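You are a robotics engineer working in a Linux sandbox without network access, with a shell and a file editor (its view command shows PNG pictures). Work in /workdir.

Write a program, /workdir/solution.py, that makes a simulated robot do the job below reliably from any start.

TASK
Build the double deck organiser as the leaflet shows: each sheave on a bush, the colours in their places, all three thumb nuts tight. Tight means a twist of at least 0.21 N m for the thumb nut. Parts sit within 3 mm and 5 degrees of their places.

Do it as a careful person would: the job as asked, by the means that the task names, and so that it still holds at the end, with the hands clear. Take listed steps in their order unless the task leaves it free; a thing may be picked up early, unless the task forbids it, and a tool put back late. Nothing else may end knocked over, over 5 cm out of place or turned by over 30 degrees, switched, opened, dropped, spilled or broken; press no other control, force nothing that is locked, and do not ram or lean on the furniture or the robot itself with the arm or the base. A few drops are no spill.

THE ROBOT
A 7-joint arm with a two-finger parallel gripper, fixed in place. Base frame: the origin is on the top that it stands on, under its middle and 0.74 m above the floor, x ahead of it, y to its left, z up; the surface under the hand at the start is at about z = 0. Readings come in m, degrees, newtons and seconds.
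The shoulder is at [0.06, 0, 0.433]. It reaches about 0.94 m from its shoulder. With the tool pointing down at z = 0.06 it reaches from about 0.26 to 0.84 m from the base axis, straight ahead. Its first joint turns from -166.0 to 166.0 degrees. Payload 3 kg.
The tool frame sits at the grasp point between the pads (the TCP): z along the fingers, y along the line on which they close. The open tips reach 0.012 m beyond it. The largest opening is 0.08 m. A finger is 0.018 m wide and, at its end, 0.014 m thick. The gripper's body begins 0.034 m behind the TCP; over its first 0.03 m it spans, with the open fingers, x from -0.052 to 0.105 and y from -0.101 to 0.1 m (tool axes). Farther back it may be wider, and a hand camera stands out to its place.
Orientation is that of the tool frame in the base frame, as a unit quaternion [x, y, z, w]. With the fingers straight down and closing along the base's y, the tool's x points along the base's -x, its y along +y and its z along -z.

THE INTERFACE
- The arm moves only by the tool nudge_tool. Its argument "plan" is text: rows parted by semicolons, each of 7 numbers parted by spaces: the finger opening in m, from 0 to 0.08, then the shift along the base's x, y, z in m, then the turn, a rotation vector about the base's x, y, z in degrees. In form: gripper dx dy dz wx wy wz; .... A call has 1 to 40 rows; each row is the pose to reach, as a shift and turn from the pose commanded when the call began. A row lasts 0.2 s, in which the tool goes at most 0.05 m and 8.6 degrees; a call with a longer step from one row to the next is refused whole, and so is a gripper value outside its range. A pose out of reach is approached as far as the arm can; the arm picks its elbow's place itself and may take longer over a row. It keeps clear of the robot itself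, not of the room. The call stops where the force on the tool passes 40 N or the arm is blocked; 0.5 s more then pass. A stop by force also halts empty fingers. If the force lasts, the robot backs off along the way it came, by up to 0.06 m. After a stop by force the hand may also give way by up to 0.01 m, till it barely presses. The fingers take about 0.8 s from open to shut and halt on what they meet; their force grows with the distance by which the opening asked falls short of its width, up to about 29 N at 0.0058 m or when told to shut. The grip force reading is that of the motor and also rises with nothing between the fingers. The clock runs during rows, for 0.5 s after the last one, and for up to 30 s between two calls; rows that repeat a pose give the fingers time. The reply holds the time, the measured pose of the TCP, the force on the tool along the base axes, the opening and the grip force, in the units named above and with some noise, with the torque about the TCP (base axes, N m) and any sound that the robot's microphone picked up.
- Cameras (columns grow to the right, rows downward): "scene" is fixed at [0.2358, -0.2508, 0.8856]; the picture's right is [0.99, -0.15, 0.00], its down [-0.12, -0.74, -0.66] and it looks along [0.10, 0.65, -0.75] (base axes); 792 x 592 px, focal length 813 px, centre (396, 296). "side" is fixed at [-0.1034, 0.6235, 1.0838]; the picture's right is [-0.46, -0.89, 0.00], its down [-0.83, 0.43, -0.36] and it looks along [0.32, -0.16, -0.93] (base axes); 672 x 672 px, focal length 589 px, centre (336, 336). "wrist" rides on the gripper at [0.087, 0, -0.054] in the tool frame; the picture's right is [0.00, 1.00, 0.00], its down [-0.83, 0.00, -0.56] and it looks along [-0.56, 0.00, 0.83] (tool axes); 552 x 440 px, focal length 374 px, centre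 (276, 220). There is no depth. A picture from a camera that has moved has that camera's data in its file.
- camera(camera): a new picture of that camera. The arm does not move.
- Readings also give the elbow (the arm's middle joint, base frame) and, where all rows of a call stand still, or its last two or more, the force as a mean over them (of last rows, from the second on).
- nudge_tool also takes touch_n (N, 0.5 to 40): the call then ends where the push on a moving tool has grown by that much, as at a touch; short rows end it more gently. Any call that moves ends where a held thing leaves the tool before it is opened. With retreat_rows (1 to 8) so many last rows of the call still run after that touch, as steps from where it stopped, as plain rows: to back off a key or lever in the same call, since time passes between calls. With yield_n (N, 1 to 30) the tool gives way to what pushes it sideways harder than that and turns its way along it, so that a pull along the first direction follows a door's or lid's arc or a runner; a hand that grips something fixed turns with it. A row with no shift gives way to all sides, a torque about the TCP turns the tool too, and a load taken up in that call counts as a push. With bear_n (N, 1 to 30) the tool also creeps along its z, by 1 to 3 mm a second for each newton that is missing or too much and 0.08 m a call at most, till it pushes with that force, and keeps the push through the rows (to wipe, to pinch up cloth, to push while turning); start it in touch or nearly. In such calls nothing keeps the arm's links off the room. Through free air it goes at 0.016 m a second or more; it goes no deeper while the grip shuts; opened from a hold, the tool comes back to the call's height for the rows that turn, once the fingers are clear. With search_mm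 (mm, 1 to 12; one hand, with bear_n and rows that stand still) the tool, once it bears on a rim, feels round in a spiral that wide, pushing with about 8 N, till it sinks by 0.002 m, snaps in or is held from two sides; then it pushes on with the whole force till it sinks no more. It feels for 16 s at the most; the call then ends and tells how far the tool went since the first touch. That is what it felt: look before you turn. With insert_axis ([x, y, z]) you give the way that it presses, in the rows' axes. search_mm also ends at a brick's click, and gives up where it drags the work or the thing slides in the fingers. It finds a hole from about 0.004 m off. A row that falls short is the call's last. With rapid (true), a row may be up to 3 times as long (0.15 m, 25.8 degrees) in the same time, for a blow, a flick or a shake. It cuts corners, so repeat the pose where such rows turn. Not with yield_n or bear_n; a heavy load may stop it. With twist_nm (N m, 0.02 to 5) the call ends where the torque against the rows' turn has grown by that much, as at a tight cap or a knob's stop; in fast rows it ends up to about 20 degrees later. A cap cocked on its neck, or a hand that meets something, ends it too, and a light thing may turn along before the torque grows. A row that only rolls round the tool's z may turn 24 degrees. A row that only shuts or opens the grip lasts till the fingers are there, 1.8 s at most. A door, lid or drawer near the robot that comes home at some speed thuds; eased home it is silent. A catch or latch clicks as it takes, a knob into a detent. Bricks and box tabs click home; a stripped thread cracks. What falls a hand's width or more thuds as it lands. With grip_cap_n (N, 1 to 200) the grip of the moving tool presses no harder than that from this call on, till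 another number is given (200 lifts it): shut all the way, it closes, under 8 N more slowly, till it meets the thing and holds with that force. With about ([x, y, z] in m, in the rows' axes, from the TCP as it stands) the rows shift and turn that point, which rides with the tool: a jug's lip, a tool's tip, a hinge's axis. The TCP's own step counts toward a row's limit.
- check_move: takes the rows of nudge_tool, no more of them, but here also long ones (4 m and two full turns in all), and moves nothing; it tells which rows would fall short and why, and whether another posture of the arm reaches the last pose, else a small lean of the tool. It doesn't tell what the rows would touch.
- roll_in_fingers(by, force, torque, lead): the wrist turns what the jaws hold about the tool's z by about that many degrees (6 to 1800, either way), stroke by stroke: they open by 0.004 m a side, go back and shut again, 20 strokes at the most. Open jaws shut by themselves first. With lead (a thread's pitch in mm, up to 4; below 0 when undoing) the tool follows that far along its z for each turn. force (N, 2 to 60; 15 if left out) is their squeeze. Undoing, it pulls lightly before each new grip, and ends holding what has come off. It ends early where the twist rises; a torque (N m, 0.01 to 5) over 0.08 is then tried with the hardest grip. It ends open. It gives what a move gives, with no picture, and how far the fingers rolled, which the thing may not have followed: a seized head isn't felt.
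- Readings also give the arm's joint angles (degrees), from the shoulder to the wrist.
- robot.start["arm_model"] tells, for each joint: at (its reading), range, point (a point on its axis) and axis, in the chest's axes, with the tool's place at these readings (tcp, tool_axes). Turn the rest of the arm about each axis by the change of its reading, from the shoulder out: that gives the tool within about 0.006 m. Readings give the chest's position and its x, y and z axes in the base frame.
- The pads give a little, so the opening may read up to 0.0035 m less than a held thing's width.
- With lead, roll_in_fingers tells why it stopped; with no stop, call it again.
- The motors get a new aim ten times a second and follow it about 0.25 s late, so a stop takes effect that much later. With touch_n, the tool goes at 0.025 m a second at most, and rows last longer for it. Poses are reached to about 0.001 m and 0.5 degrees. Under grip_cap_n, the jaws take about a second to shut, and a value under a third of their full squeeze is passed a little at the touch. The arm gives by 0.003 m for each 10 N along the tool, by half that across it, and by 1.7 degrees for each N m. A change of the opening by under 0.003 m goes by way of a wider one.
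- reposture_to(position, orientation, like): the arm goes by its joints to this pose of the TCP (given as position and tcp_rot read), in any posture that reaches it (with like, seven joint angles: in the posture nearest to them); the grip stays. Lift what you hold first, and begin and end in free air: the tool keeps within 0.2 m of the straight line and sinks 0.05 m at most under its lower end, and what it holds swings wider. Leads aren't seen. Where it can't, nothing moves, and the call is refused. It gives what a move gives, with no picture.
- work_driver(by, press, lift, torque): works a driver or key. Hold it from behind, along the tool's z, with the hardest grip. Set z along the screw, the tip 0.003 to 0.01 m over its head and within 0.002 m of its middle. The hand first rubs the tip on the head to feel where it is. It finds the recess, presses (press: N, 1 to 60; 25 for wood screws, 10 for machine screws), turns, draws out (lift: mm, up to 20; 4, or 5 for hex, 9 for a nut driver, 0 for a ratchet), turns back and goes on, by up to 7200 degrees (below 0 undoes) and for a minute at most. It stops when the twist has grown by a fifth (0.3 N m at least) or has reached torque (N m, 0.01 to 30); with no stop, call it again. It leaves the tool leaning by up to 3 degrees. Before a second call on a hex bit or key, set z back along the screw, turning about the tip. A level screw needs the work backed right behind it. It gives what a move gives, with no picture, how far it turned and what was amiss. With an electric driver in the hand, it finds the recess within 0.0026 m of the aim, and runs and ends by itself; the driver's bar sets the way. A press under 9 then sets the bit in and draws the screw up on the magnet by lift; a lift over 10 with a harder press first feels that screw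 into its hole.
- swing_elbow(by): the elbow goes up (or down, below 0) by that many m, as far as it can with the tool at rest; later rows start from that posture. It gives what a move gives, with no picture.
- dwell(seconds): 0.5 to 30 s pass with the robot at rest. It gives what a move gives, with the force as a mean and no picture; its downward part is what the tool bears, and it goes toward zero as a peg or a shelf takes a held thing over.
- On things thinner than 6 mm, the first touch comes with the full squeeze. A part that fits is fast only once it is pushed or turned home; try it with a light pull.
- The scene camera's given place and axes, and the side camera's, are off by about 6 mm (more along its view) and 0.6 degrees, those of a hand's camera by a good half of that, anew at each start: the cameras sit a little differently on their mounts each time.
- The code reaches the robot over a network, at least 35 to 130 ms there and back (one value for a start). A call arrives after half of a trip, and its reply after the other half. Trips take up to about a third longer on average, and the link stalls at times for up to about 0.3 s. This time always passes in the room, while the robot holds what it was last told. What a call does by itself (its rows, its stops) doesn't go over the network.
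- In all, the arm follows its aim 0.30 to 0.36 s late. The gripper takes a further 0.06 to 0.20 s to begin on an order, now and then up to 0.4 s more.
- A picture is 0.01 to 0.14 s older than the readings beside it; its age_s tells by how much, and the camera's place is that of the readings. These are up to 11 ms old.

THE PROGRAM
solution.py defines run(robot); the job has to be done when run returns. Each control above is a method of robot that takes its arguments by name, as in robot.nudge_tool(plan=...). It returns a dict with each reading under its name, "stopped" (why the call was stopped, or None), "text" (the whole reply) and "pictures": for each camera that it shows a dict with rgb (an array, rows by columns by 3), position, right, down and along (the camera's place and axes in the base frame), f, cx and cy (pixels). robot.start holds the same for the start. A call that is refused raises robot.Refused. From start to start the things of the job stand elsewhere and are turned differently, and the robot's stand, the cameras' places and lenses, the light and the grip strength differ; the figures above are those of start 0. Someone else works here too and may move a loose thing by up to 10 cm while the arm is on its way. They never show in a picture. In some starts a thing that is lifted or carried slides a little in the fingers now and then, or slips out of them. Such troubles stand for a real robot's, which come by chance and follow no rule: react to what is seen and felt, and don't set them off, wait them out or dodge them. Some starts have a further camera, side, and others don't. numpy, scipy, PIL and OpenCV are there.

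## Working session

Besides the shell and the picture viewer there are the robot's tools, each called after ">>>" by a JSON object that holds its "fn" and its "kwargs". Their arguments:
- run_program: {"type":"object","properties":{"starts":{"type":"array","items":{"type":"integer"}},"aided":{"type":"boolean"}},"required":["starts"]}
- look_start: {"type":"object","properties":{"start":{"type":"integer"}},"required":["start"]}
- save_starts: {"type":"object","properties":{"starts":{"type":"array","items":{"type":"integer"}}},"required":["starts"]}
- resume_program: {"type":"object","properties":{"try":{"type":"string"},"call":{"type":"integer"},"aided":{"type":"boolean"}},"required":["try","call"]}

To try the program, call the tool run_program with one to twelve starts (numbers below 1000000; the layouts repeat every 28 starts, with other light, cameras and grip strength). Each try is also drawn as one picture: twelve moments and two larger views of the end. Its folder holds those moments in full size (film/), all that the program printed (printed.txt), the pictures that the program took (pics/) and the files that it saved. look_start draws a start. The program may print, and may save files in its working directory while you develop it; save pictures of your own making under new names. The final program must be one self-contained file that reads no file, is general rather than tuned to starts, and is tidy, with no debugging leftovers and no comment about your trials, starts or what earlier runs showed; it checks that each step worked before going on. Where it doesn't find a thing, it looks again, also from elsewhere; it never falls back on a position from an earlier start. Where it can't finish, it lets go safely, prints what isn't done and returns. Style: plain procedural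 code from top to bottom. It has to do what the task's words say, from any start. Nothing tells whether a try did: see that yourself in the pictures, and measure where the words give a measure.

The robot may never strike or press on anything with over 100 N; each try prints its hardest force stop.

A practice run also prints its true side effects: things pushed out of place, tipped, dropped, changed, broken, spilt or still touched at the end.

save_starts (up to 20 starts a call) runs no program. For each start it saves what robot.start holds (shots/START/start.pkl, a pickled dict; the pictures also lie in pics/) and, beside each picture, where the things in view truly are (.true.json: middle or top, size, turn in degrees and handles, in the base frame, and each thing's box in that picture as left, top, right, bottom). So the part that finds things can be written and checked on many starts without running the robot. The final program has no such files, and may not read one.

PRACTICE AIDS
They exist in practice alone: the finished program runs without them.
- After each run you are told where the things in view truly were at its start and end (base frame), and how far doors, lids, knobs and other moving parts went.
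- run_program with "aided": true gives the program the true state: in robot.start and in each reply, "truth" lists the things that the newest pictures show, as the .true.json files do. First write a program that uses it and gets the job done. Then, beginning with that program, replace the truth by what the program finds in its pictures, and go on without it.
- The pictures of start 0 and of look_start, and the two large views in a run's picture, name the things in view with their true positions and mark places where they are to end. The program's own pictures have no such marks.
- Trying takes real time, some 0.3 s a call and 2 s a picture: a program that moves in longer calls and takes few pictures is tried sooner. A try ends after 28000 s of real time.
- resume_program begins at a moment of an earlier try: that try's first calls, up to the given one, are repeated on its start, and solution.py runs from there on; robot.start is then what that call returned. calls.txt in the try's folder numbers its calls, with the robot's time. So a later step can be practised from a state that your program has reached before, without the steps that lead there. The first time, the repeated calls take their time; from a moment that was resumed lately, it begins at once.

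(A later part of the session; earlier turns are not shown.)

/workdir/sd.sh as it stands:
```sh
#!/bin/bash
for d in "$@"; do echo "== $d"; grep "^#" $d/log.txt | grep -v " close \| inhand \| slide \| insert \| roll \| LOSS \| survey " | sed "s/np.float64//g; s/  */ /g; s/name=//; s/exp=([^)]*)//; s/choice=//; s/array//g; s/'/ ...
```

```bash
cd /workdir && W=170 ./sd.sh runs/031_start60 | grep -v " feel \| twist " | tail -14; W=170 ./sd.sh runs/031_start67 | grep -v " feel \| twist " | tail -10;  W=170 ./sd.sh runs/030_start9 | grep -v " feel \| twist " | sed -n '/^#16[0-9] /,$p' | head -44
```

```text
#105 grip nut cost=1.3 o=0.04 square=True pose=[ 0.2774 0.5942 0.016 90. -0. 0. ]
#116 grip nut cost=1.3 o=0.04 square=True pose=[ 0.2526 0.67 0.016 90. -0. 0. ]
#127 inspect nut n=3  seen=(0.5130,0.6847,0.0075 t0 s0.57 err[138 198 -64] T0)
#128 drag nut {(1.568), ([ 0.535, 0.687, 0.066, 95. , -54. , 0. ]), o: (0.08), way: ([-0.048, -0. , 0. ])}
#129 inspect nut n=3  seen=(0.4653,0.6846,0.0075 t0 s0.72 err[ 90 198 -64] T0)
#130 grip nut cost=8.9 o=0.08 square=False pose=[ 0.4428 0.6798 0.016 100.6209 -0. -6. ]
#132 search nut place=[0.443 0.68 0.008] (0.3182,0.5978,0.0075 t0 s0.71 err[-57 111 -64] T0)
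#133 inspect nut n=3  seen=(0.3186,0.5973,0.0075 t180 s0.59 err[-56 110 -64] T0)
#134 grip nut cost=22.5 o=0.04 square=False pose=[ 0.3161 0.5971 0.0177 5.0191 -0. -25. ]
#135 setdown {(12.253), ([ 0.263, 0.286, 0.021, 150. , 0. , 50. ])} lean=155
#136 inspect nut n=3  seen=-
#137 search nut place=[0.272 0.281 0.008] (0.2474,0.2935,0.0075 t0 s0.75 err[-128 -131 -64] T0)
#138 inspect nut n=3  seen=(0.2477,0.2936,0.0075 t0 s0.71 err[-127 -131 -64] T0)
#139 grip nut cost=1.3 o=0.04 square=True pose=[ 0.2477 0.2936 0.016 77.37 -0. 0. ]
#89 grip cover cost=8.0 o=0.052 square=True pose=[ 0.2605 0.452 0.0255 92.1 0. 0. ]
#95 inspect nut n=3  seen=(0.4293,0.4902,0.0075 t0 s0.62 err[ 0 0 -1] T0)
#96 drag nut {(1.106), ([ 0.426, 0.532, 0.052, 15. , 28. , -6. ]), o: (0.08), way: ([ 0. , -0.048, 0. ])}
#97 inspect nut n=3  seen=(0.4284,0.4420,0.0075 t0 s0.65 err[-1 0 -1] T0)
#98 drag nut {(1.756), ([ 0.435, 0.454, 0.031, 5. , 12. , -6. ]), o: (0.0), way: ([ 0. , -0.048, 0. ])}
#99 inspect nut n=3  seen=(0.4292,0.3961,0.0063 t0 s0.53 err[ 0 1 -2] T0)
#100 grip nut cost=4.3 o=0.04 square=True pose=[ 0.4332 0.3963 0.0148 3.0502 -0. 0. ]
#110 grip nut cost=1.3 o=0.04 square=True pose=[ 0.3108 0.6355 0.016 90. -0. 0. ]
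#120 inspect nut n=3  seen=(0.0755,0.3709,0.0075 t0 s0.58 err[ 0 -1 -1] T0)
#121 grip nut cost=1.3 o=0.04 square=True pose=[ 0.0755 0.3709 0.016 30.204 -0. 0. ]
#162 grip nut cost=1.3 o=0.04 square=True pose=[ 0.5413 0.2784 0.016 45. -0. 0. ]
#164 DROP at=[ 0.486 -0.021 0.111 45.028 0.018 -0.256] t=1864.7
#166 search nut place=[ 0.486 -0.021 0.072] (0.4407,0.0573,0.0075 t0 s0.68 err[-54 92 -64] T0)
#167 inspect nut n=3  seen=(0.4405,0.0567,0.0075 t180 s0.65 err[-55 92 -64] T0)
#168 grip nut cost=22.4 o=0.04 square=False pose=[ 0.438 0.0571 0.0177 -8.5181 -0. -25. ]
#169 setdown {(12.332), ([ 0.341, 0.189, 0.022, 10. , 0. , 50. ])} lean=155
#170 inspect nut n=3  seen=(0.3346,0.1920,0.0140 t90 s0.55 err[-204 184 -57] T0)
#171 drag nut {(-0.283), ([ 0.335, 0.192, 0.04 , 35. , 0. , 0. ]), o: (0.0), way: ([0.034, 0.034, 0. ])}
#172 inspect nut n=3  seen=-
#173 search nut place=[0.368 0.225 0.008] (0.3527,0.1967,0.0075 t0 s0.90 err[-186 189 -64] T0)
#174 inspect nut n=3  seen=(0.3524,0.1959,0.0075 t0 s0.65 err[-187 188 -64] T0)
#175 grip nut cost=1.3 o=0.04 square=True pose=[ 0.3524 0.1959 0.016 -15.8462 -0. 0. ]
#176 inspect nut n=3  seen=(0.3526,0.1960,0.0075 t0 s0.66 err[-186 188 -64] T0)
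#177 grip nut cost=1.3 o=0.04 square=True pose=[ 0.3526 0.196 0.016 104.7189 -0. 0. ]
#178 inspect nut n=3  seen=(0.3525,0.1960,0.0075 t0 s0.65 err[-187 188 -64] T0)
#179 drag nut {(-2.471), ([ 0.352, 0.196, 0.027, -15. , 0. , 0. ]), o: (0.0), way: ([0.018, 0.044, 0. ])}
#180 inspect nut n=3  seen=(0.3669,0.2301,0.0075 t0 s0.64 err[-172 222 -64] T0)
#181 grip nut cost=1.3 o=0.04 square=True pose=[ 0.3669 0.2301 0.016 106.4581 -0. 0. ]
#182 inspect nut n=3  seen=(0.3665,0.2301,0.0075 t0 s0.62 err[-173 222 -64] T0)
#183 grip nut cost=1.3 o=0.04 square=True pose=[ 0.3665 0.2301 0.016 -15.401 -0. 0. ]
#184 inspect nut n=3  seen=(0.3667,0.2300,0.0075 t0 s0.64 err[-172 222 -64] T0)
#185 grip nut cost=1.4 o=0.04 square=True pose=[ 0.3667 0.23 0.016 92.3786 -0. 0. ]
#186 inspect nut n=3  seen=(0.3668,0.2302,0.0075 t0 s0.64 err[-172 222 -64] T0)
#187 drag nut {(-1.529), ([ 0.367, 0.23 , 0.027, -30. , 0. , 0. ]), o: (0.0), way: ([-0.018, -0.044, 0. ])}
#188 inspect nut n=3  seen=(0.3485,0.1875,0.0075 t0 s0.60 err[-191 180 -64] T0)
#189 grip nut cost=1.3 o=0.04 square=True pose=[ 0.3485 0.1875 0.016 72.9625 -0. 0. ]
```

```bash
cd /workdir && sed -n '/^#175 /,/^#190 /p' runs/030_start9/log.txt | grep -A4 "^#.* grip" | cut -c1-170 | head -40
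```

```text
#175 grip name=nut cost=1.3 width=0.028 opening=0.04 square=True pose=[  0.3524   0.1959   0.016  -15.8462  -0.       0.    ]
  926 nudge 5 {'touch_n': 6.0} t2054/2121 [0.3529, 0.1972, 0.0358] F[0.7, 0.0, 0.1] o0.0401 j3 7 j7 31 el 0.63  
  927 nudge 6 {'touch_n': 4.0} t2055/2122 [0.3534, 0.1955, 0.0263] F[0.0, -0.8, 0.4] o0.0401 j3 8 j7 31 el 0.63 stopped in row 5: TOUCH 
  928 nudge 6  t2057/2123 [0.3526, 0.1956, 0.0999] F[0.3, 1.2, -0.2] o0.0401 j3 3 j7 32 el 0.69  
  929 nudge 2  t2058/2124 [0.3525, 0.1963, 0.1177] F[0.2, 0.0, 0.3] o0.0401 j3 -1 j7 32 el 0.71  
--
#177 grip name=nut cost=1.3 width=0.028 opening=0.04 square=True pose=[  0.3526   0.196    0.016  104.7189  -0.       0.    ]
  941 nudge 5 {'touch_n': 6.0} t2075/2140 [0.3515, 0.1967, 0.0358] F[0.3, 0.1, 0.7] o0.0401 j3 -10 j7 -44 el 0.64  
  942 nudge 6 {'touch_n': 4.0} t2077/2141 [0.3521, 0.1968, 0.026] F[0.4, 0.6, 0.7] o0.0401 j3 -10 j7 -44 el 0.62 stopped in row 5: TOUCH 
  943 nudge 6  t2078/2142 [0.3518, 0.1959, 0.102] F[-0.8, -0.3, 0.0] o0.0401 j3 -2 j7 -45 el 0.69  
  944 nudge 2  t2080/2143 [0.3522, 0.1961, 0.1194] F[0.3, -0.3, -0.6] o0.0401 j3 4 j7 -47 el 0.71  
--
#181 grip name=nut cost=1.3 width=0.028 opening=0.04 square=True pose=[  0.3669   0.2301   0.016  106.4581  -0.       0.    ]
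  974 nudge 5 {'touch_n': 6.0} t2149/2222 [0.3678, 0.2283, 0.037] F[0.2, 0.4, -1.4] o0.0397 j3 -5 j7 -44 el 0.63  
  975 nudge 7 {'touch_n': 4.0} t2151/2223 [0.3668, 0.2311, 0.0261] F[1.6, 0.7, 0.9] o0.04 j3 -6 j7 -43 el 0.62 stopped in row 6: TOUCH 
  976 nudge 6  t2153/2225 [0.3667, 0.2295, 0.1017] F[0.5, 0.3, 0.4] o0.0403 j3 4 j7 -46 el 0.69  
  977 nudge 2  t2154/2225 [0.365, 0.2289, 0.1195] F[0.0, -0.6, -0.2] o0.0403 j3 8 j7 -48 el 0.70  
--
#183 grip name=nut cost=1.3 width=0.028 opening=0.04 square=True pose=[  0.3665   0.2301   0.016  -15.401   -0.       0.    ]
  989 nudge 5 {'touch_n': 6.0} t2170/2242 [0.3678, 0.2312, 0.0345] F[-0.6, -0.1, -0.1] o0.0403 j3 3 j7 36 el 0.63  
  990 nudge 6 {'touch_n': 4.0} t2172/2243 [0.3676, 0.2307, 0.0264] F[0.6, -0.6, 1.1] o0.0403 j3 4 j7 36 el 0.63 stopped in row 5: TOUCH 
  991 nudge 6  t2174/2244 [0.369, 0.2303, 0.1012] F[0.6, 0.2, 0.1] o0.0403 j3 -3 j7 37 el 0.69  
  992 nudge 2  t2175/2245 [0.367, 0.229, 0.1205] F[-0.7, -0.6, 1.0] o0.0403 j3 -6 j7 38 el 0.70  
--
#185 grip name=nut cost=1.4 width=0.028 opening=0.04 square=True pose=[ 0.3667  0.23    0.016  92.3786 -0.      0.    ]
  1004 nudge 5 {'touch_n': 6.0} t2193/2263 [0.3657, 0.2302, 0.0347] F[-0.8, 0.7, -0.6] o0.0403 j3 -4 j7 -33 el 0.64  
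  1005 nudge 6 {'touch_n': 4.0} t2194/2264 [0.3655, 0.2303, 0.0263] F[-0.2, -0.1, 0.4] o0.0403 j3 -5 j7 -33 el 0.62 stopped in row 5: TOUCH 
  1006 nudge 6  t2196/2265 [0.3657, 0.2309, 0.101] F[0.2, 0.0, -0.7] o0.0403 j3 3 j7 -35 el 0.69  
  1007 nudge 2  t2197/2266 [0.3659, 0.2291, 0.1191] F[-0.4, 0.3, -0.8] o0.0403 j3 7 j7 -37 el 0.70  
--
#189 grip name=nut cost=1.3 width=0.028 opening=0.04 square=True pose=[ 0.3485  0.1875  0.016  72.9625 -0.      0.    ]
  1037 nudge 5 {'touch_n': 6.0} t2269/2347 [0.3473, 0.1891, 0.0381] F[0.3, 0.3, -0.4] o0.0398 j3 -10 j7 -12 el 0.64  
  1038 nudge 7 {'touch_n': 4.0} t2271/2348 [0.3492, 0.1867, 0.0152] F[0.2, -0.4, 0.1] o0.0398 j3 -11 j7 -12 el 0.61  
  1039 nudge 1  t2272/2349 [0.3492, 0.1867, 0.0152] F[0.0, 0.7, 0.3] o0.0264 j3 -11 j7 -12 el 0.61  
#190 inhand shift=[0.63 0.   0.  ] score=0.6899999976158142
```

```bash
cd /workdir; ls; wc -l src/*; cat mk.sh; cat ed.py
```

```text
__pycache__
base0.npy
base1.npy
base13.npy
base19.npy
base3.npy
base7.npy
cal.pkl
calib0.py
conv.py
dev.py
ed.py
f1.py
f2.py
f3.py
lib0.py
lib1.py
mech1.py
mk.sh
mkd.sh
mont.py
pics
r1.py
r10.py
r11.py
r12.py
r13.py
r14.py
r15.py
r16.py
r17.py
r18.py
r19.py
r2.py
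r20.py
r21.py
r22.py
r23.py
r24.py
r25.py
r26.py
r27.py
r28.py
r29.py
r3.py
r30.py
r31.py
r4.py
r5.py
r6.py
r7.py
r8.py
r9.py
runs
sd.sh
shots
sm.sh
solution.py
src
src_v1
start0
t.py
t2.py
t3.py
t4.py
t5.py
t6.py
t7.py
t8.py
t9.py
u1.py
u2.py
u3.py
u4.py
u5.py
u6.py
u7.py
u8.py
v
    82 src/a_head.py
   118 src/b_move.py
    94 src/c_pic.py
   126 src/d_cal.py
   149 src/e_parts.py
   245 src/f_room.py
    51 src/g_survey.py
   209 src/g_tumble.py
   376 src/h_plan.py
   555 src/i_work.py
    51 src/z_collect.py
    55 src/z_dev.py
    37 src/z_dragprobe.py
    27 src/z_drop.py
    29 src/z_nut.py
    42 src/z_probe.py
    33 src/z_reach.py
  2279 total
#!/bin/bash
cd /workdir; cat src/[a-y]_*.py src/z_dev.py > solution.py; python3 -m py_compile solution.py && python3 -m pyflakes solution.py 2>/dev/null; wc -l solution.py
def sub(p, old, new):
    p='/workdir/src/'+p+'.py'; s=open(p).read(); assert s.count(old)==1, (p, s.count(old), old); open(p,'w').write(s.replace(old,new))
def between(p, first, nxt, new):
    p='/workdir/src/'+p+'.py'; s=open(p).read(); i=s.index(first); j=s.index(nxt,i+1) if nxt else len(s); open(p,'w').write(s[:i]+new+s[j:])
```

```bash
cd /workdir; cat src/a_head.py src/b_move.py src/c_pic.py
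```

```text
"""Build the double deck organiser: bushes, sheaves, two plates and three thumb nuts.

The wrist camera finds the base, the parts and what stands in the way. Each part is
looked at closely, gripped, felt onto its stud and checked before the next one. A part
that has fallen is searched for, set upright on a clear spot and taken from there.

Lengths are in metres and angles in degrees. A pose is (x, y, z, yaw, roll, tilt): the
tool points down, turned by yaw; roll lifts one finger, and tilt leans the tool about the
line on which the fingers close. A part has its middle "at" and "axes", with z along its bore.
"""
import cv2
import numpy as np
from scipy import ndimage
from scipy.optimize import least_squares, linear_sum_assignment
from scipy.spatial.transform import Rotation

UP = np.array([0.0, 0.0, 1.0])
TOOL_DOWN = np.diag([-1.0, 1.0, -1.0])

# The base, in its own frame: x along the studs toward the orange label.
WOOD = (0.119, 0.039, 0.016)  # half length, half width, top
BED = (0.0946, 0.0246, 0.022)
BED_EDGE = (0.0178, 0.0203)  # heights of its outline on a side that faces the camera, and on one that does not
LABEL_X = 0.108
STUDS = (0.062, 0.0, -0.062)
STUD_TOP = 0.080

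CAMERA_IN_TOOL = np.array([0.0866, 0.0, -0.0532])
CAMERA_AXES = np.array([[0.0, -0.8262, -0.5634], [1.0, 0.0, 0.0], [0.0, -0.5634, 0.8262]])
YAW_RANGE = (-100.0, 190.0)  # what the last joint allows, counted from the tool's bearing
HIGH, NEAR = 0.40, 0.36  # height and radius at which the arm may swing before it knows the room

WIDE_LOOKS = ((-0.42, 0.14, 0.45, -30, 5), (-0.33, 0.17, 0.45, -5, 3), (-0.28, 0.06, 0.46, -10, 20), (-0.12, -0.19, 0.46, 0, 25),
              (0.10, -0.20, 0.46, 0, 25), (0.10, 0.03, 0.46, 0, 25), (-0.12, 0.03, 0.46, 0, 25),
              (0.0, 0.17, 0.44, 10, 0), (0.14, -0.16, 0.45, 90, 12), (-0.04, -0.16, 0.46, 175, 15),
              (0.14, 0.0, 0.45, 80, 12))
CLOSE_LOOKS = ((0.0, 0.0, 0.30, 90, 15), (-0.02, 0.0, 0.22, 90, 10), (0.0, 0.0, 0.22, 45, 5),
               (0.0, 0.0, 0.24, 0, 25), (0.0, 0.0, 0.22, -40, 5), (0.0, 0.0, 0.19, -85, 0), (0.0, 0.0, 0.19, 95, 0))

RINGS = {"bush": (0.010, 0.0045, 0.015), "sheave": (0.025, 0.0105, 0.014),
         "nut": (0.014, 0.004, 0.015)}  # radius, bore radius, height
PLATE = (0.095, 0.020, 0.006)  # half length, half width, thickness
PLATE_HOLE = 0.005
COLLAR = (0.009, 0.005)  # under the nut's head: radius, height
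WIDTH = {"plate": 2 * PLATE[1], **{kind: 2 * sizes[0] for kind, sizes in RINGS.items()}}
HEIGHT = {"plate": PLATE[2], **{kind: sizes[2] for kind, sizes in RINGS.items()}}
CHAMFERS = {"bush": 0.0012, "sheave": 0.0008, "nut": 0.0004, "plate": 0.0008}  # edges show so far below the top
RACK_TOP = 0.014
HUES = {"red": 0.0, "yellow": 45.0, "green": 135.0, "blue": 215.0}
CELL = 0.002
BOARD_TOP, BOARD_DEPTH = 0.29, 0.19  # a leaflet's easel; what stands behind it cannot be seen
STAND = ((-0.20, -0.135, 0.06), (0.146, 0.212, 0.102))  # corners of the slab under the robot
COLUMN = 0.085  # radius of the robot under its shoulder
WALL_GAP = 0.011  # from the table's edge to the wall behind it
WORK_AREA = (0.43, 0.48)  # how far from the base its parts can lie

# The hand, in the tool's frame: corners of boxes, and how thick a finger is up from its tip.
HAND = (((-0.022, -0.104, -0.100), (0.022, 0.101, -0.035)), ((-0.032, -0.075, -0.100), (0.032, 0.075, -0.060)),
        ((-0.052, -0.016, -0.085), (-0.030, 0.016, -0.045)), ((0.030, -0.012, -0.100), (0.090, 0.012, -0.075)),
        ((-0.030, -0.085, -0.150), (0.030, -0.040, -0.105)))
CAMERA_BODY = ((-0.016, -0.011, -0.030), (0.016, 0.013, -0.002))
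FINGER = ((0.012, 0.016), (0.0, 0.019), (-0.012, 0.023), (-0.024, 0.026))
TIP = 0.012
PAD = 0.006  # the point of the pads that is put on a part lies so far from the tips
SHOULDER = np.array([0.06, 0.0, 0.433])
EASY_REACH, FULL_REACH = (0.25, 0.68), (0.205, 0.716)  # from the shoulder to the wrist
MARGINS = (0.002, 0.004, 0.006, 0.008, 0.012)
HOVER = 0.085
TILTS = (0, 6, -6, 12, -12, 18, -18, 25, -25, 35, 43, 50)
ROLLS = (0, 6, -6, 12, -12, 20, -20, 28, -28)
STEEP_TILTS, STEEP_ROLLS = (-32, -38, -44, 58, 66), (36, -36, 44, -44, 50, -50, 54, -54)  # with a finger tip on top of a part
DRAGS = (0.012, 0.024, 0.036, 0.048)

# From the leaflet: each layer's parts from the orange label on, and the height at which they sit.
LAYERS = ((("bush",) * 3, 0.022), (("red sheave", "white sheave", "green sheave"), 0.022), (("middle plate",), 0.037),
          (("bush",) * 3, 0.043), (("yellow sheave", "blue sheave", "black sheave"), 0.043), (("cover plate",), 0.058),
          (("nut",) * 3, 0.064))
LOWEST_TCP = STUD_TOP - 0.0335  # keeps the palm off the stud
NUT_START = 0.072
PITCH = 1.25
SEATING_TWIST = 0.18
TWISTS = (0.36, 0.36, 0.33, 0.30, 0.27, 0.25)  # N m, the lower ones for fingers that slip on the nut


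# ---------------------------------------------------------------- moving the arm

def turn_z(angle):
    return Rotation.from_euler("z", angle, degrees=True).as_matrix()


def tool_axes(pose):
    """Rotation matrix of the tool at a pose, or matrices at an array of poses."""
    return Rotation.from_euler("ZXY", np.asarray(pose)[..., 3:], degrees=True).as_matrix() @ TOOL_DOWN


def bearing(point):
    return np.degrees(np.arctan2(point[1], point[0]))


def wrap(angle):
    return (angle + 180.0) % 360.0 - 180.0


def yaw_within_range(yaw, point):
    """The same yaw, counted so that the last joint stays nearest to its middle."""
    middle = bearing(point) + np.mean(YAW_RANGE)
    return middle + wrap(yaw - middle)


def yaws_round(point, first, step):
    """The yaws that the last joint allows at a point, in steps from the first."""
    yaws = yaw_within_range(first + np.arange(0.0, 360.0, step), point)
    return yaws[abs(yaws - bearing(point) - np.mean(YAW_RANGE)) < np.ptp(YAW_RANGE) / 2]


def turned_poses(yaws, rolls, tilts):
    """Poses at the origin with every combination of these angles."""
    angles = np.stack(np.meshgrid(yaws, rolls, tilts), axis=-1).reshape(-1, 3)
    return np.column_stack([np.zeros(angles.shape), angles])


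def shifted(pose, shift):
    return pose + np.r_[shift, 0.0, 0.0, 0.0]


def measured_axes(job):
    return Rotation.from_quat(job["reading"]["tcp_rot"]).as_matrix()


def adopt_measured_pose(job):
    """After a stop the commanded pose is no longer the one asked for."""
    reading = job["reading"]
    axes = measured_axes(job)
    yaw, roll, tilt = Rotation.from_matrix(axes @ TOOL_DOWN).as_euler("ZXY", degrees=True)
    by_joint = bearing(reading["position"]) - reading["joint angles"][6]
    job["pose"] = np.r_[reading["position"], by_joint + wrap(yaw - by_joint), roll, tilt]
    job["axes"] = axes
    job["settled"] = 1


def between(start, goal, shares):
    """Poses on the way from start to goal; long ways bend round the robot's stand."""
    shares = np.asarray(shares)[:, None]
    poses = start + shares * (goal - start)
    ends = np.array([[np.hypot(*p[:2]), np.radians(bearing(p))] for p in (start, goal)])
    if abs(ends[1, 1] - ends[0, 1]) > 0.35:
        radius, angle = (ends[0] + shares * (ends[1] - ends[0])).T
        poses[:, 0], poses[:, 1] = radius * np.cos(angle), radius * np.sin(angle)
    return poses


def plan_text(job, poses):
    turns = Rotation.from_matrix(tool_axes(poses) @ job["axes"].T).as_rotvec(degrees=True)
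    rows = np.column_stack([np.full(len(poses), job["opening"]), poses[:, :3] - job["pose"][:3], turns])
    return ";".join(" ".join(f"{value:.5f}" for value in row) for row in rows)


def send(job, poses, **options):
    """Run one call of rows. True if it ran to its end."""
    reading = job["robot"].nudge_tool(plan=plan_text(job, poses), **options)
    job["reading"] = reading
    miss = np.array(reading["position"]) - poses[-1, :3]
    if reading["stopped"] or "out of reach" in reading["text"]:
        adopt_measured_pose(job)
        return False
    moved = np.linalg.norm(poses[-1] - job["pose"]) > 1e-6
    job["pose"], job["axes"] = poses[-1].copy(), tool_axes(poses[-1])
    if moved and np.linalg.norm(reading["force"]) < 3.0 and np.linalg.norm(miss) < 0.008:
        job["settled"] = min(job["settled"] + 1, 6)
        job["pose"][:3] += miss / job["settled"]
    return True


def move(job, goal, step=0.04, **options):
    """Go to a pose, starting and ending softly. True if nothing stopped the arm."""
    start = job["pose"].copy()
    way = between(start, goal, np.linspace(0, 1, 9))
    length = np.linalg.norm(np.diff(way[:, :3], axis=0), axis=1).max() * 8
    turn = np.linalg.norm(goal[3:] - start[3:])
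    count = int(max(2, np.ceil(1.5 * max(length / step, turn / 7.5))))
    shares = np.arange(1, count + 1) / count
    poses = between(start, goal, shares ** 2 * (3 - 2 * shares))
    calls = int(np.ceil(max(count / 38, turn / 110)))
    return all(send(job, rows, **options) for rows in np.array_split(poses, calls))


def set_fingers(job, opening):
    job["opening"] = opening
    send(job, job["pose"][None])
    return job["reading"]["opening"]


def objection(job, waypoints):
    """Why the arm cannot follow these poses from where it is; empty if it can."""
    ends = [job["pose"], *waypoints]
    poses = []
    for start, goal in zip(ends, ends[1:]):
        count = 1 + int(max(np.linalg.norm(goal[:3] - start[:3]) / 0.15, abs(goal[3] - start[3]) / 50))
        poses.extend(between(start, goal, np.arange(1, count + 1) / count))
    return job["robot"].check_move(plan=plan_text(job, np.array(poses))).get("would fall short", "")


# ---------------------------------------------------------------- pictures

def picture_edges(rgb):
    """Edges of a picture as doubled directions, in two channels."""
    level = cv2.GaussianBlur(np.log(rgb.astype(np.float32) + 25.0), (0, 0), 1.0)
    dx, dy = (cv2.Sobel(level, -1, n, 1 - n, scale=1 / 8) for n in (1, 0))
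    xx, yy, xy = ((a * b).sum(axis=2) for a, b in ((dx, dx), (dy, dy), (dx, dy)))
    return np.dstack([xx - yy, 2 * xy]) / (xx + yy + 0.003)[..., None]


def take_view(job):
    """A wrist picture with the tool's pose; the lower corners show only the fingers."""
    picture = job["robot"].camera(camera="wrist")["pictures"]["wrist"]
    axes = np.column_stack([picture["right"], picture["down"], picture["along"]])
    rgb = np.ascontiguousarray(picture["rgb"])
    height, width = rgb.shape[:2]
    rows, columns = np.mgrid[:height, :width]
    gap = 0.27 * width * job["reading"]["opening"] / 0.08 - 0.05 * width
    fingers = (rows > 0.70 * height) & (abs(columns - picture["cx"]) > gap)
    view = {"rgb": rgb, "f": picture["f"], "centre": np.array([picture["cx"], picture["cy"]]),
            "tcp": np.array(job["reading"]["position"]), "free": ~fingers, "edges": picture_edges(rgb),
            "tool": Rotation.from_matrix(axes @ CAMERA_AXES.T).as_matrix()}
    return place_camera(view, job["mount"])


def place_camera(view, mount):
    """Set the camera's place and axes from the tool's pose and the mount's error."""
    view["eye"] = view["tcp"] + view["tool"] @ (CAMERA_IN_TOOL + mount[:3])
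    view["axes"] = view["tool"] @ CAMERA_AXES @ cv2.Rodrigues(np.array(mount[3:6]))[0]
    return view


def project(view, points):
    local = (points - view["eye"]) @ view["axes"]
    return view["centre"] + view["f"] * local[..., :2] / np.maximum(local[..., 2:], 1e-4)


def rays(view, pixels):
    local = np.column_stack([(pixels - view["centre"]) / view["f"], np.ones(len(pixels))])
    return local @ view["axes"].T / np.linalg.norm(local, axis=1)[:, None]


def sample(image, pixels):
    """Values of an image at a two-dimensional array of pixels; zero outside it."""
    pixels = np.clip(pixels, -9.0, 9999.0).astype(np.float32)
    return cv2.remap(image.astype(np.float32, copy=False), pixels, None, cv2.INTER_LINEAR)


def level_grid(centre, half, cell, height, yaw=0.0):
    """Points of a level grid, rows along its y and columns along its x."""
    counts = np.round(np.broadcast_to(half, 2) / cell)
    x, y = np.meshgrid(*(np.arange(-n, n + 1) * cell for n in counts))
    return np.dstack([x, y, np.zeros_like(x)]) @ turn_z(yaw).T + [centre[0], centre[1], height]


def from_above(view, grid):
    """The picture laid onto a grid, and where on the grid it shows anything."""
    pixels = project(view, grid)
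    return sample(view["rgb"], pixels), sample(view["free"], pixels) > 0.99


def redness(rgb):
    return (rgb[..., 0] - rgb[..., 1]) / (rgb[..., 0] + rgb[..., 1] + 20.0)


def box_mean(image, half, cell):
    size = tuple(2 * int(round(h / cell)) + 1 for h in half)
    return cv2.blur(image, size, borderType=cv2.BORDER_CONSTANT), size[0] * size[1]


def band_mean(image, inner, outer, cell):
    (a, small), (b, large) = box_mean(image, inner, cell), box_mean(image, outer, cell)
    return (b * large - a * small) / (large - small)


def spot_base(view, centre, half, yaws, cell):
    """Best match for a dark bed in a wooden frame: (score, x, y, yaw)."""
    best = (-1.0, 0.0, 0.0, 0.0)
    for yaw in yaws:
        grid = level_grid(centre, half, cell, 0.018, yaw)
        rgb, seen = from_above(view, grid)
        if not seen.any():
            continue
        grey = rgb.mean(axis=2)
        wood = np.clip((redness(rgb) - np.median(redness(rgb)[seen]).clip(0, 0.06) - 0.08) / 0.1, 0, 1) * seen
        dark = np.clip((0.75 - grey / np.percentile(grey[seen], 70)) / 0.25, 0, 1) * (1 - wood) * seen
        score = (band_mean(wood, (0.098, 0.027), (0.117, 0.037), cell)
                 * abs(box_mean(dark, (0.092, 0.021), cell)[0]) ** 0.5
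                 * (1 - band_mean(np.maximum(wood, ~seen), (0.122, 0.043), (0.134, 0.055), cell)))
        row, column = np.unravel_index(score.argmax(), score.shape)
        best = max(best, (float(score[row, column]), *grid[row, column, :2], yaw))
    return best
```

```bash
cd /workdir; cat src/d_cal.py src/e_parts.py
```

```text
# ---------------------------------------------------------------- camera mount and base

def match_features(views):
    """Features seen in two views each, as (view, view, pixels, pixels)."""
    sift = cv2.SIFT_create(900, contrastThreshold=0.02, enable_precise_upscale=True)
    found = []
    for view in views:
        points, looks = sift.detectAndCompute(cv2.cvtColor(view["rgb"], cv2.COLOR_RGB2GRAY),
                                              view["free"].astype(np.uint8))
        if len(points) > 10:
            found.append((view, np.array([point.pt for point in points]), looks))
    matches = []
    for n, (first, pixels1, looks1) in enumerate(found):
        for second, pixels2, looks2 in found[:n]:
            pairs = [(a.queryIdx, a.trainIdx) for a, b in cv2.BFMatcher().knnMatch(looks1, looks2, k=2)
                     if a.distance < 0.7 * b.distance]
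            if len(pairs) > 5:
                i, j = np.array(pairs).T
                miss, points = cross_rays([(first, second, pixels1[i], pixels2[j])])
                good = (abs(miss) < 25) & (points[:, 2] > -0.05) & (points[:, 2] < 0.33)
                matches.append((first, second, pixels1[i[good]], pixels2[j[good]]))
    return matches


def cross_rays(matches):
    """For each match: by how many pixels its two rays miss each other, and where they meet."""
    misses, points = [], []
    for first, second, pixels1, pixels2 in matches:
        a, b, baseline = rays(first, pixels1), rays(second, pixels2), second["eye"] - first["eye"]
        normal = np.cross(a, b)
        sine = np.linalg.norm(normal, axis=1) + 1e-9
        reach_a, reach_b = ((np.cross(baseline, ray) * normal).sum(axis=1) / sine ** 2 for ray in (b, a))
        misses.append(normal @ baseline / sine / np.hypot(reach_a, reach_b) * first["f"])
        points.append(first["eye"] + a * reach_a[:, None])
    return np.concatenate(misses), np.concatenate(points)


def on_base(base, points):
    return np.asarray(points) @ turn_z(base[2]).T + [base[0], base[1], 0.0]


def bed_outline(view, base):
    """Points of the bed's outline as this view sees it, and the same a little farther out."""
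    eye = (view["eye"] - [base[0], base[1], 0.0]) @ turn_z(base[2])
    points, outward = [], []
    for axis, count in ((0, 10), (1, 24)):
        for sign in (-1, 1):
            side = np.zeros((count, 3))
            side[:, axis] = sign * BED[axis]
            side[:, 1 - axis] = np.linspace(-1, 1, count) * (BED[1 - axis] - 0.004)
            side[:, 2] = BED_EDGE[0] if sign * eye[axis] > BED[axis] else BED_EDGE[1]
            points.append(side)
            outward.append(side + sign * 0.001 * np.eye(3)[axis])
    return on_base(base, np.concatenate(points)), on_base(base, np.concatenate(outward))


def edge_normals(view, points, outward):
    """Pixels of points on level edges, and the unit normals of those edges in the picture."""
    pixels = project(view, points)
    along = project(view, points + np.cross(UP, outward - points)) - pixels
    normals = along[:, ::-1] * [1, -1] / np.linalg.norm(along, axis=1)[:, None]
    return pixels, normals * np.sign(((project(view, outward) - pixels) * normals).sum(axis=1))[:, None]


def steepest(rises, steps):
    """Where each row of rises peaks, to a fraction of a step, and how high."""
    at = rises[:, 1:-1].argmax(axis=1) + 1
    before, peak, after = (rises[np.arange(len(at)), at + n] for n in (-1, 0, 1))
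    fraction = np.clip(0.5 * (before - after) / np.minimum(before - 2 * peak + after, -1e-6), -1, 1)
    return steps[at] + fraction * (steps[1] - steps[0]), peak


def find_bed_edges(view, base, reach):
    """Where the dark bed gives way to wood, near to where its outline is expected."""
    pixels, normals = edge_normals(view, *bed_outline(view, base))
    steps = np.arange(-reach - 1.5, reach + 1.6, 0.5)
    lines = pixels[:, None] + steps[:, None] * normals[:, None]
    red = sample(view["rgb"][..., 0], lines)
    rises = (red[:, 4:] - red[:, :-4]) / (red[:, 4:] + red[:, :-4] + 200.0)
    offsets, strength = steepest(rises, steps[2:-2])
    good = (strength > 0.05) & (sample(view["free"], lines).min(axis=1) > 0.99)
    return good, pixels + offsets[:, None] * normals, normals


def calibrate(views, matches, base):
    """Fit the error of the camera's mount and the base's pose to all views together."""
    scale = np.array([0.005] * 3 + [0.01] * 3)

    def feature_misses(mount):
        for view in views:
            place_camera(view, mount)
        return np.r_[cross_rays(matches)[0], 0.3 * mount / scale]

    def all_misses(values):
        misses = [0.5 * feature_misses(values[:6])]
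        for view, (good, pixels, normals) in zip(views, edges):
            expected = project(view, bed_outline(view, values[6:9])[0])
            misses.append((((pixels - expected) * normals).sum(axis=1) - values[9])[good])
        return np.concatenate(misses)

    mount = np.zeros(6)
    for tolerance in (3.0, 1.0, 0.3):
        mount = least_squares(feature_misses, mount, loss="cauchy", f_scale=tolerance, x_scale=scale, ftol=1e-4).x
    feature_misses(mount)
    spots = np.array([spot_base(view, base, 0.16, base[2] + np.arange(-3, 3.1), 0.001) for view in views[-5:]])
    values = np.r_[mount, np.median(spots[spots[:, 0] > 0.6 * spots[:, 0].max(), 1:], axis=0), 0.0]
    for reach in (6.0, 3.0, 2.0):
        edges = [find_bed_edges(view, values[6:9], reach) for view in views]
        values = least_squares(all_misses, values, loss="cauchy", f_scale=reach / 8, ftol=1e-5,
                               x_scale=np.r_[scale, 0.005, 0.005, 1.0, 1.0]).x
    misses = all_misses(values)[len(feature_misses(values[:6])):]
    return values[:6], values[6:9], np.count_nonzero(abs(misses) < 0.7)


def face_label(views, base):
    """The base's pose with its x toward the end that bears the orange label."""
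    vote = 0.0
    for view in views:
        ends = [from_above(view, level_grid(on_base(base, [x, 0, 0]), (0.005, 0.016), 0.001, WOOD[2], base[2]))
                for x in (LABEL_X, -LABEL_X)]
        if all(seen.all() for _, seen in ends):
            first, second = (np.median(rgb[..., 0] - rgb[..., 2]) for rgb, _ in ends)
            vote += np.clip((first - second) / (abs(first) + abs(second) + 1.0), -0.1, 0.1)
    return base + [0.0, 0.0, 0.0 if vote > 0 else 180.0]


# ---------------------------------------------------------------- finding the parts

def new_part(name, at, axes, score):
    """A loose part. It is sure only while it is known to stand level and untouched."""
    return {"kind": name.split()[-1], "name": name, "at": at, "axes": axes, "score": float(score), "tries": 0, "sure": False}


def edge_field(views, grid):
    """Edges on a level grid, as doubled directions averaged over the views, and its colours."""
    cell = np.linalg.norm(grid[0, 1] - grid[0, 0])
    field, colour, count = np.zeros(grid.shape[:2], np.complex64), 0.0, 0.0
    for view in views:
        rgb, seen = from_above(view, grid)
        cells_per_pixel = (view["eye"][2] - grid[0, 0, 2]) / view["f"] / cell
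        level = cv2.GaussianBlur(np.log(rgb + 25.0), (0, 0), 0.6 * max(cells_per_pixel, 1.0))
        dx, dy = (cv2.Sobel(level, -1, n, 1 - n, scale=max(cells_per_pixel, 1.0) / 8) for n in (1, 0))
        xx, yy, xy = (np.einsum("ijk,ijk->ij", a, b) for a, b in ((dx, dx), (dy, dy), (dx, dy)))
        seen = cv2.erode(seen.astype(np.uint8), np.ones((5, 5)))
        field += seen * (xx - yy + 2j * xy) / (xx + yy + 0.004)
        colour, count = colour + rgb * seen[..., None], count + seen.astype(np.float32)
    count = np.maximum(count, 1.0)
    return field / count, colour / count[..., None]


def circle(radius, count=72):
    """Points and normals of a circle, as complex numbers."""
    normals = np.exp(2j * np.pi * np.arange(count) / count)
    return radius * normals, normals


def rectangle(half_length, half_width):
    along, across = np.linspace(-half_length, half_length, 48), np.linspace(-half_width, half_width, 24)
    points = np.r_[along + 1j * half_width, along - 1j * half_width, 1j * across + half_length, 1j * across - half_length]
    return points, np.r_[np.full(48, 1j), np.full(48, -1j), np.ones(24), -np.ones(24)]


def outline_score(field, cell, outline, yaw=0.0):
    """For each cell, how much of the outline, centred there, lies on edges that run its way."""
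    turn = np.exp(1j * np.radians(yaw))
    points, normals = outline[0] * turn / cell, outline[1] * turn
    reach = int(abs(points).max()) + 2
    kernel = np.zeros((2 * reach + 1,) * 2, np.complex64)
    for right, down in ((0, 0), (0, 1), (1, 0), (1, 1)):
        x, y = np.floor(points.real) + right, np.floor(points.imag) + down
        share = (1 - abs(points.real - x)) * (1 - abs(points.imag - y)) / len(points)
        np.add.at(kernel, (y.astype(int) + reach, x.astype(int) + reach), share * normals ** 2)
    return sum(cv2.filter2D(np.ascontiguousarray(part(field)), -1, np.ascontiguousarray(part(kernel)),
                            borderType=cv2.BORDER_CONSTANT) for part in (np.real, np.imag))


def peaks(score, spacing, least):
    """Rows and columns of the local maxima, best first."""
    rows, columns = np.nonzero((score == ndimage.maximum_filter(score, 2 * spacing + 1)) & (score > least))
    order = np.argsort(-score[rows, columns])
    return list(zip(rows[order], columns[order]))


def colour_at(colour, row, column, offsets):
    """Median colour at offsets, in cells, from a cell."""
    return np.median(sample(colour, np.dstack([column + offsets.real, row + offsets.imag]))[0], axis=0)


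def sheave_colour(tone):
    """The name of a colour, given as a multiple of the table's."""
    hue = cv2.cvtColor((tone / tone.max()).astype(np.float32)[None, None], cv2.COLOR_RGB2HSV)[0, 0, 0]
    name = min(HUES, key=lambda colour: abs(wrap(hue - HUES[colour])))
    if tone.max() > (1.15 if name == "green" else 1.5) * tone.min():
        return name
    return "white" if tone.mean() > 1.0 else "black"


def summit(score, grid, row, column):
    """Place of a peak, finer than the grid."""
    shift = np.zeros(2)
    if 0 < row < len(score) - 1 and 0 < column < len(score.T) - 1:
        lines = np.array([score[row, column - 1:column + 2], score[row - 1:row + 2, column]])
        shift = steepest(lines, np.arange(-1.0, 2.0))[0]
    return grid[row, column, :2] + shift * np.linalg.norm(grid[0, 1] - grid[0, 0])


def table_round(colour, row, column, offsets, reference):
    """The table's colour round a thing, and the share of its surroundings that is table."""
    ring = sample(colour, np.dstack([column + offsets.real, row + offsets.imag]))[0]
    alike = (np.linalg.norm(tint(ring) - reference, axis=1) < 0.16) & (ring.min(axis=1) > 15)
    return (np.percentile(ring[alike], 70, axis=0) if alike.any() else np.ones(3)), alike.mean()


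def find_rings(views, centre, half, cell, reference):
    """Bushes, sheaves and nuts that lie flat on the table."""
    grid = level_grid(centre, half, cell, 0.0138)
    field, colour = edge_field(views, grid)
    found = []
    for kind, (radius, bore, height) in RINGS.items():
        rim, hole = (outline_score(field, cell, circle(r)).clip(0) for r in (radius - 0.0004, bore + 0.0002))
        score = np.sqrt(rim * hole)
        for row, column in peaks(score, int(radius / cell), 0.45):
            table, share = table_round(colour, row, column, circle((radius + 0.014) / cell)[0], reference)
            tone = (colour_at(colour, row, column, circle((radius + bore) / 2 / cell)[0]) + 1.0) / table
            brass = tone[1] > 1.28 * tone[2]
            if share > 0.3 and (kind == "sheave" or brass == (kind == "bush")):
                found.append(new_part(sheave_colour(tone) + " sheave" if kind == "sheave" else kind,
                                      np.r_[summit(score, grid, row, column), height / 2], np.eye(3), score[row, column]))
    return found


def plate_outline():
    holes = [(circle(PLATE_HOLE, 24)[0] + x, circle(PLATE_HOLE, 24)[1]) for x in STUDS]
    return tuple(np.concatenate(both) for both in zip(rectangle(*PLATE[:2]), *holes))


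def find_plates(views, centre, half, cell, reference, yaws=range(0, 180, 2)):
    """Plates that lie level, on the rack or on the table."""
    found = []
    for rest in (RACK_TOP, 0.0):
        grid = level_grid(centre, half, cell, rest + PLATE[2] - 0.0003)
        field, colour = edge_field(views, grid)
        scores = np.array([outline_score(field, cell, plate_outline(), yaw) for yaw in yaws])
        for row, column in peaks(scores.max(axis=0), int(0.02 / cell), 0.45):
            best = scores[:, row, column].argmax()
            turn = np.exp(1j * np.radians(yaws[best])) / cell
            table, share = table_round(colour, row, column, rectangle(0.11, 0.04)[0] * turn, reference)
            tone = np.mean(colour_at(colour, row, column, rectangle(0.085, 0.012)[0] * turn) / table)
            if share > 0.15:
                found.append(new_part("middle plate" if tone > 0.85 else "cover plate",
                                      np.r_[summit(scores[best], grid, row, column), rest + PLATE[2] / 2],
                                      turn_z(yaws[best]), scores[best, row, column]))
    return found


def overlap(first, second):
    if first["kind"] == "plate":
        first, second = second, first
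    offset = first["at"] - second["at"]
    if second["kind"] == "plate":
        return (abs(offset @ second["axes"])[:2] < (PLATE[0], PLATE[1] + 0.004)).all()
    return np.hypot(*offset[:2]) < 0.4 * (WIDTH[first["kind"]] + WIDTH[second["kind"]])


def sift_finds(job, found):
    """Keep the finds that lie on the open table; where two overlap, the clearer one."""
    kept = []
    for part in sorted(found, key=lambda p: -p["score"] - (p["kind"] == "plate")):
        from_base = abs((part["at"] - on_base(job["base"], [0, 0, 0])) @ turn_z(job["base"][2]))[:2]
        if (job["room"]["open"][cells(job["room"], part["at"])] and (from_base > WOOD[:2]).any()
                and (from_base < WORK_AREA).all() and not any(overlap(part, other) for other in kept)):
            kept.append(part)
    return kept
```

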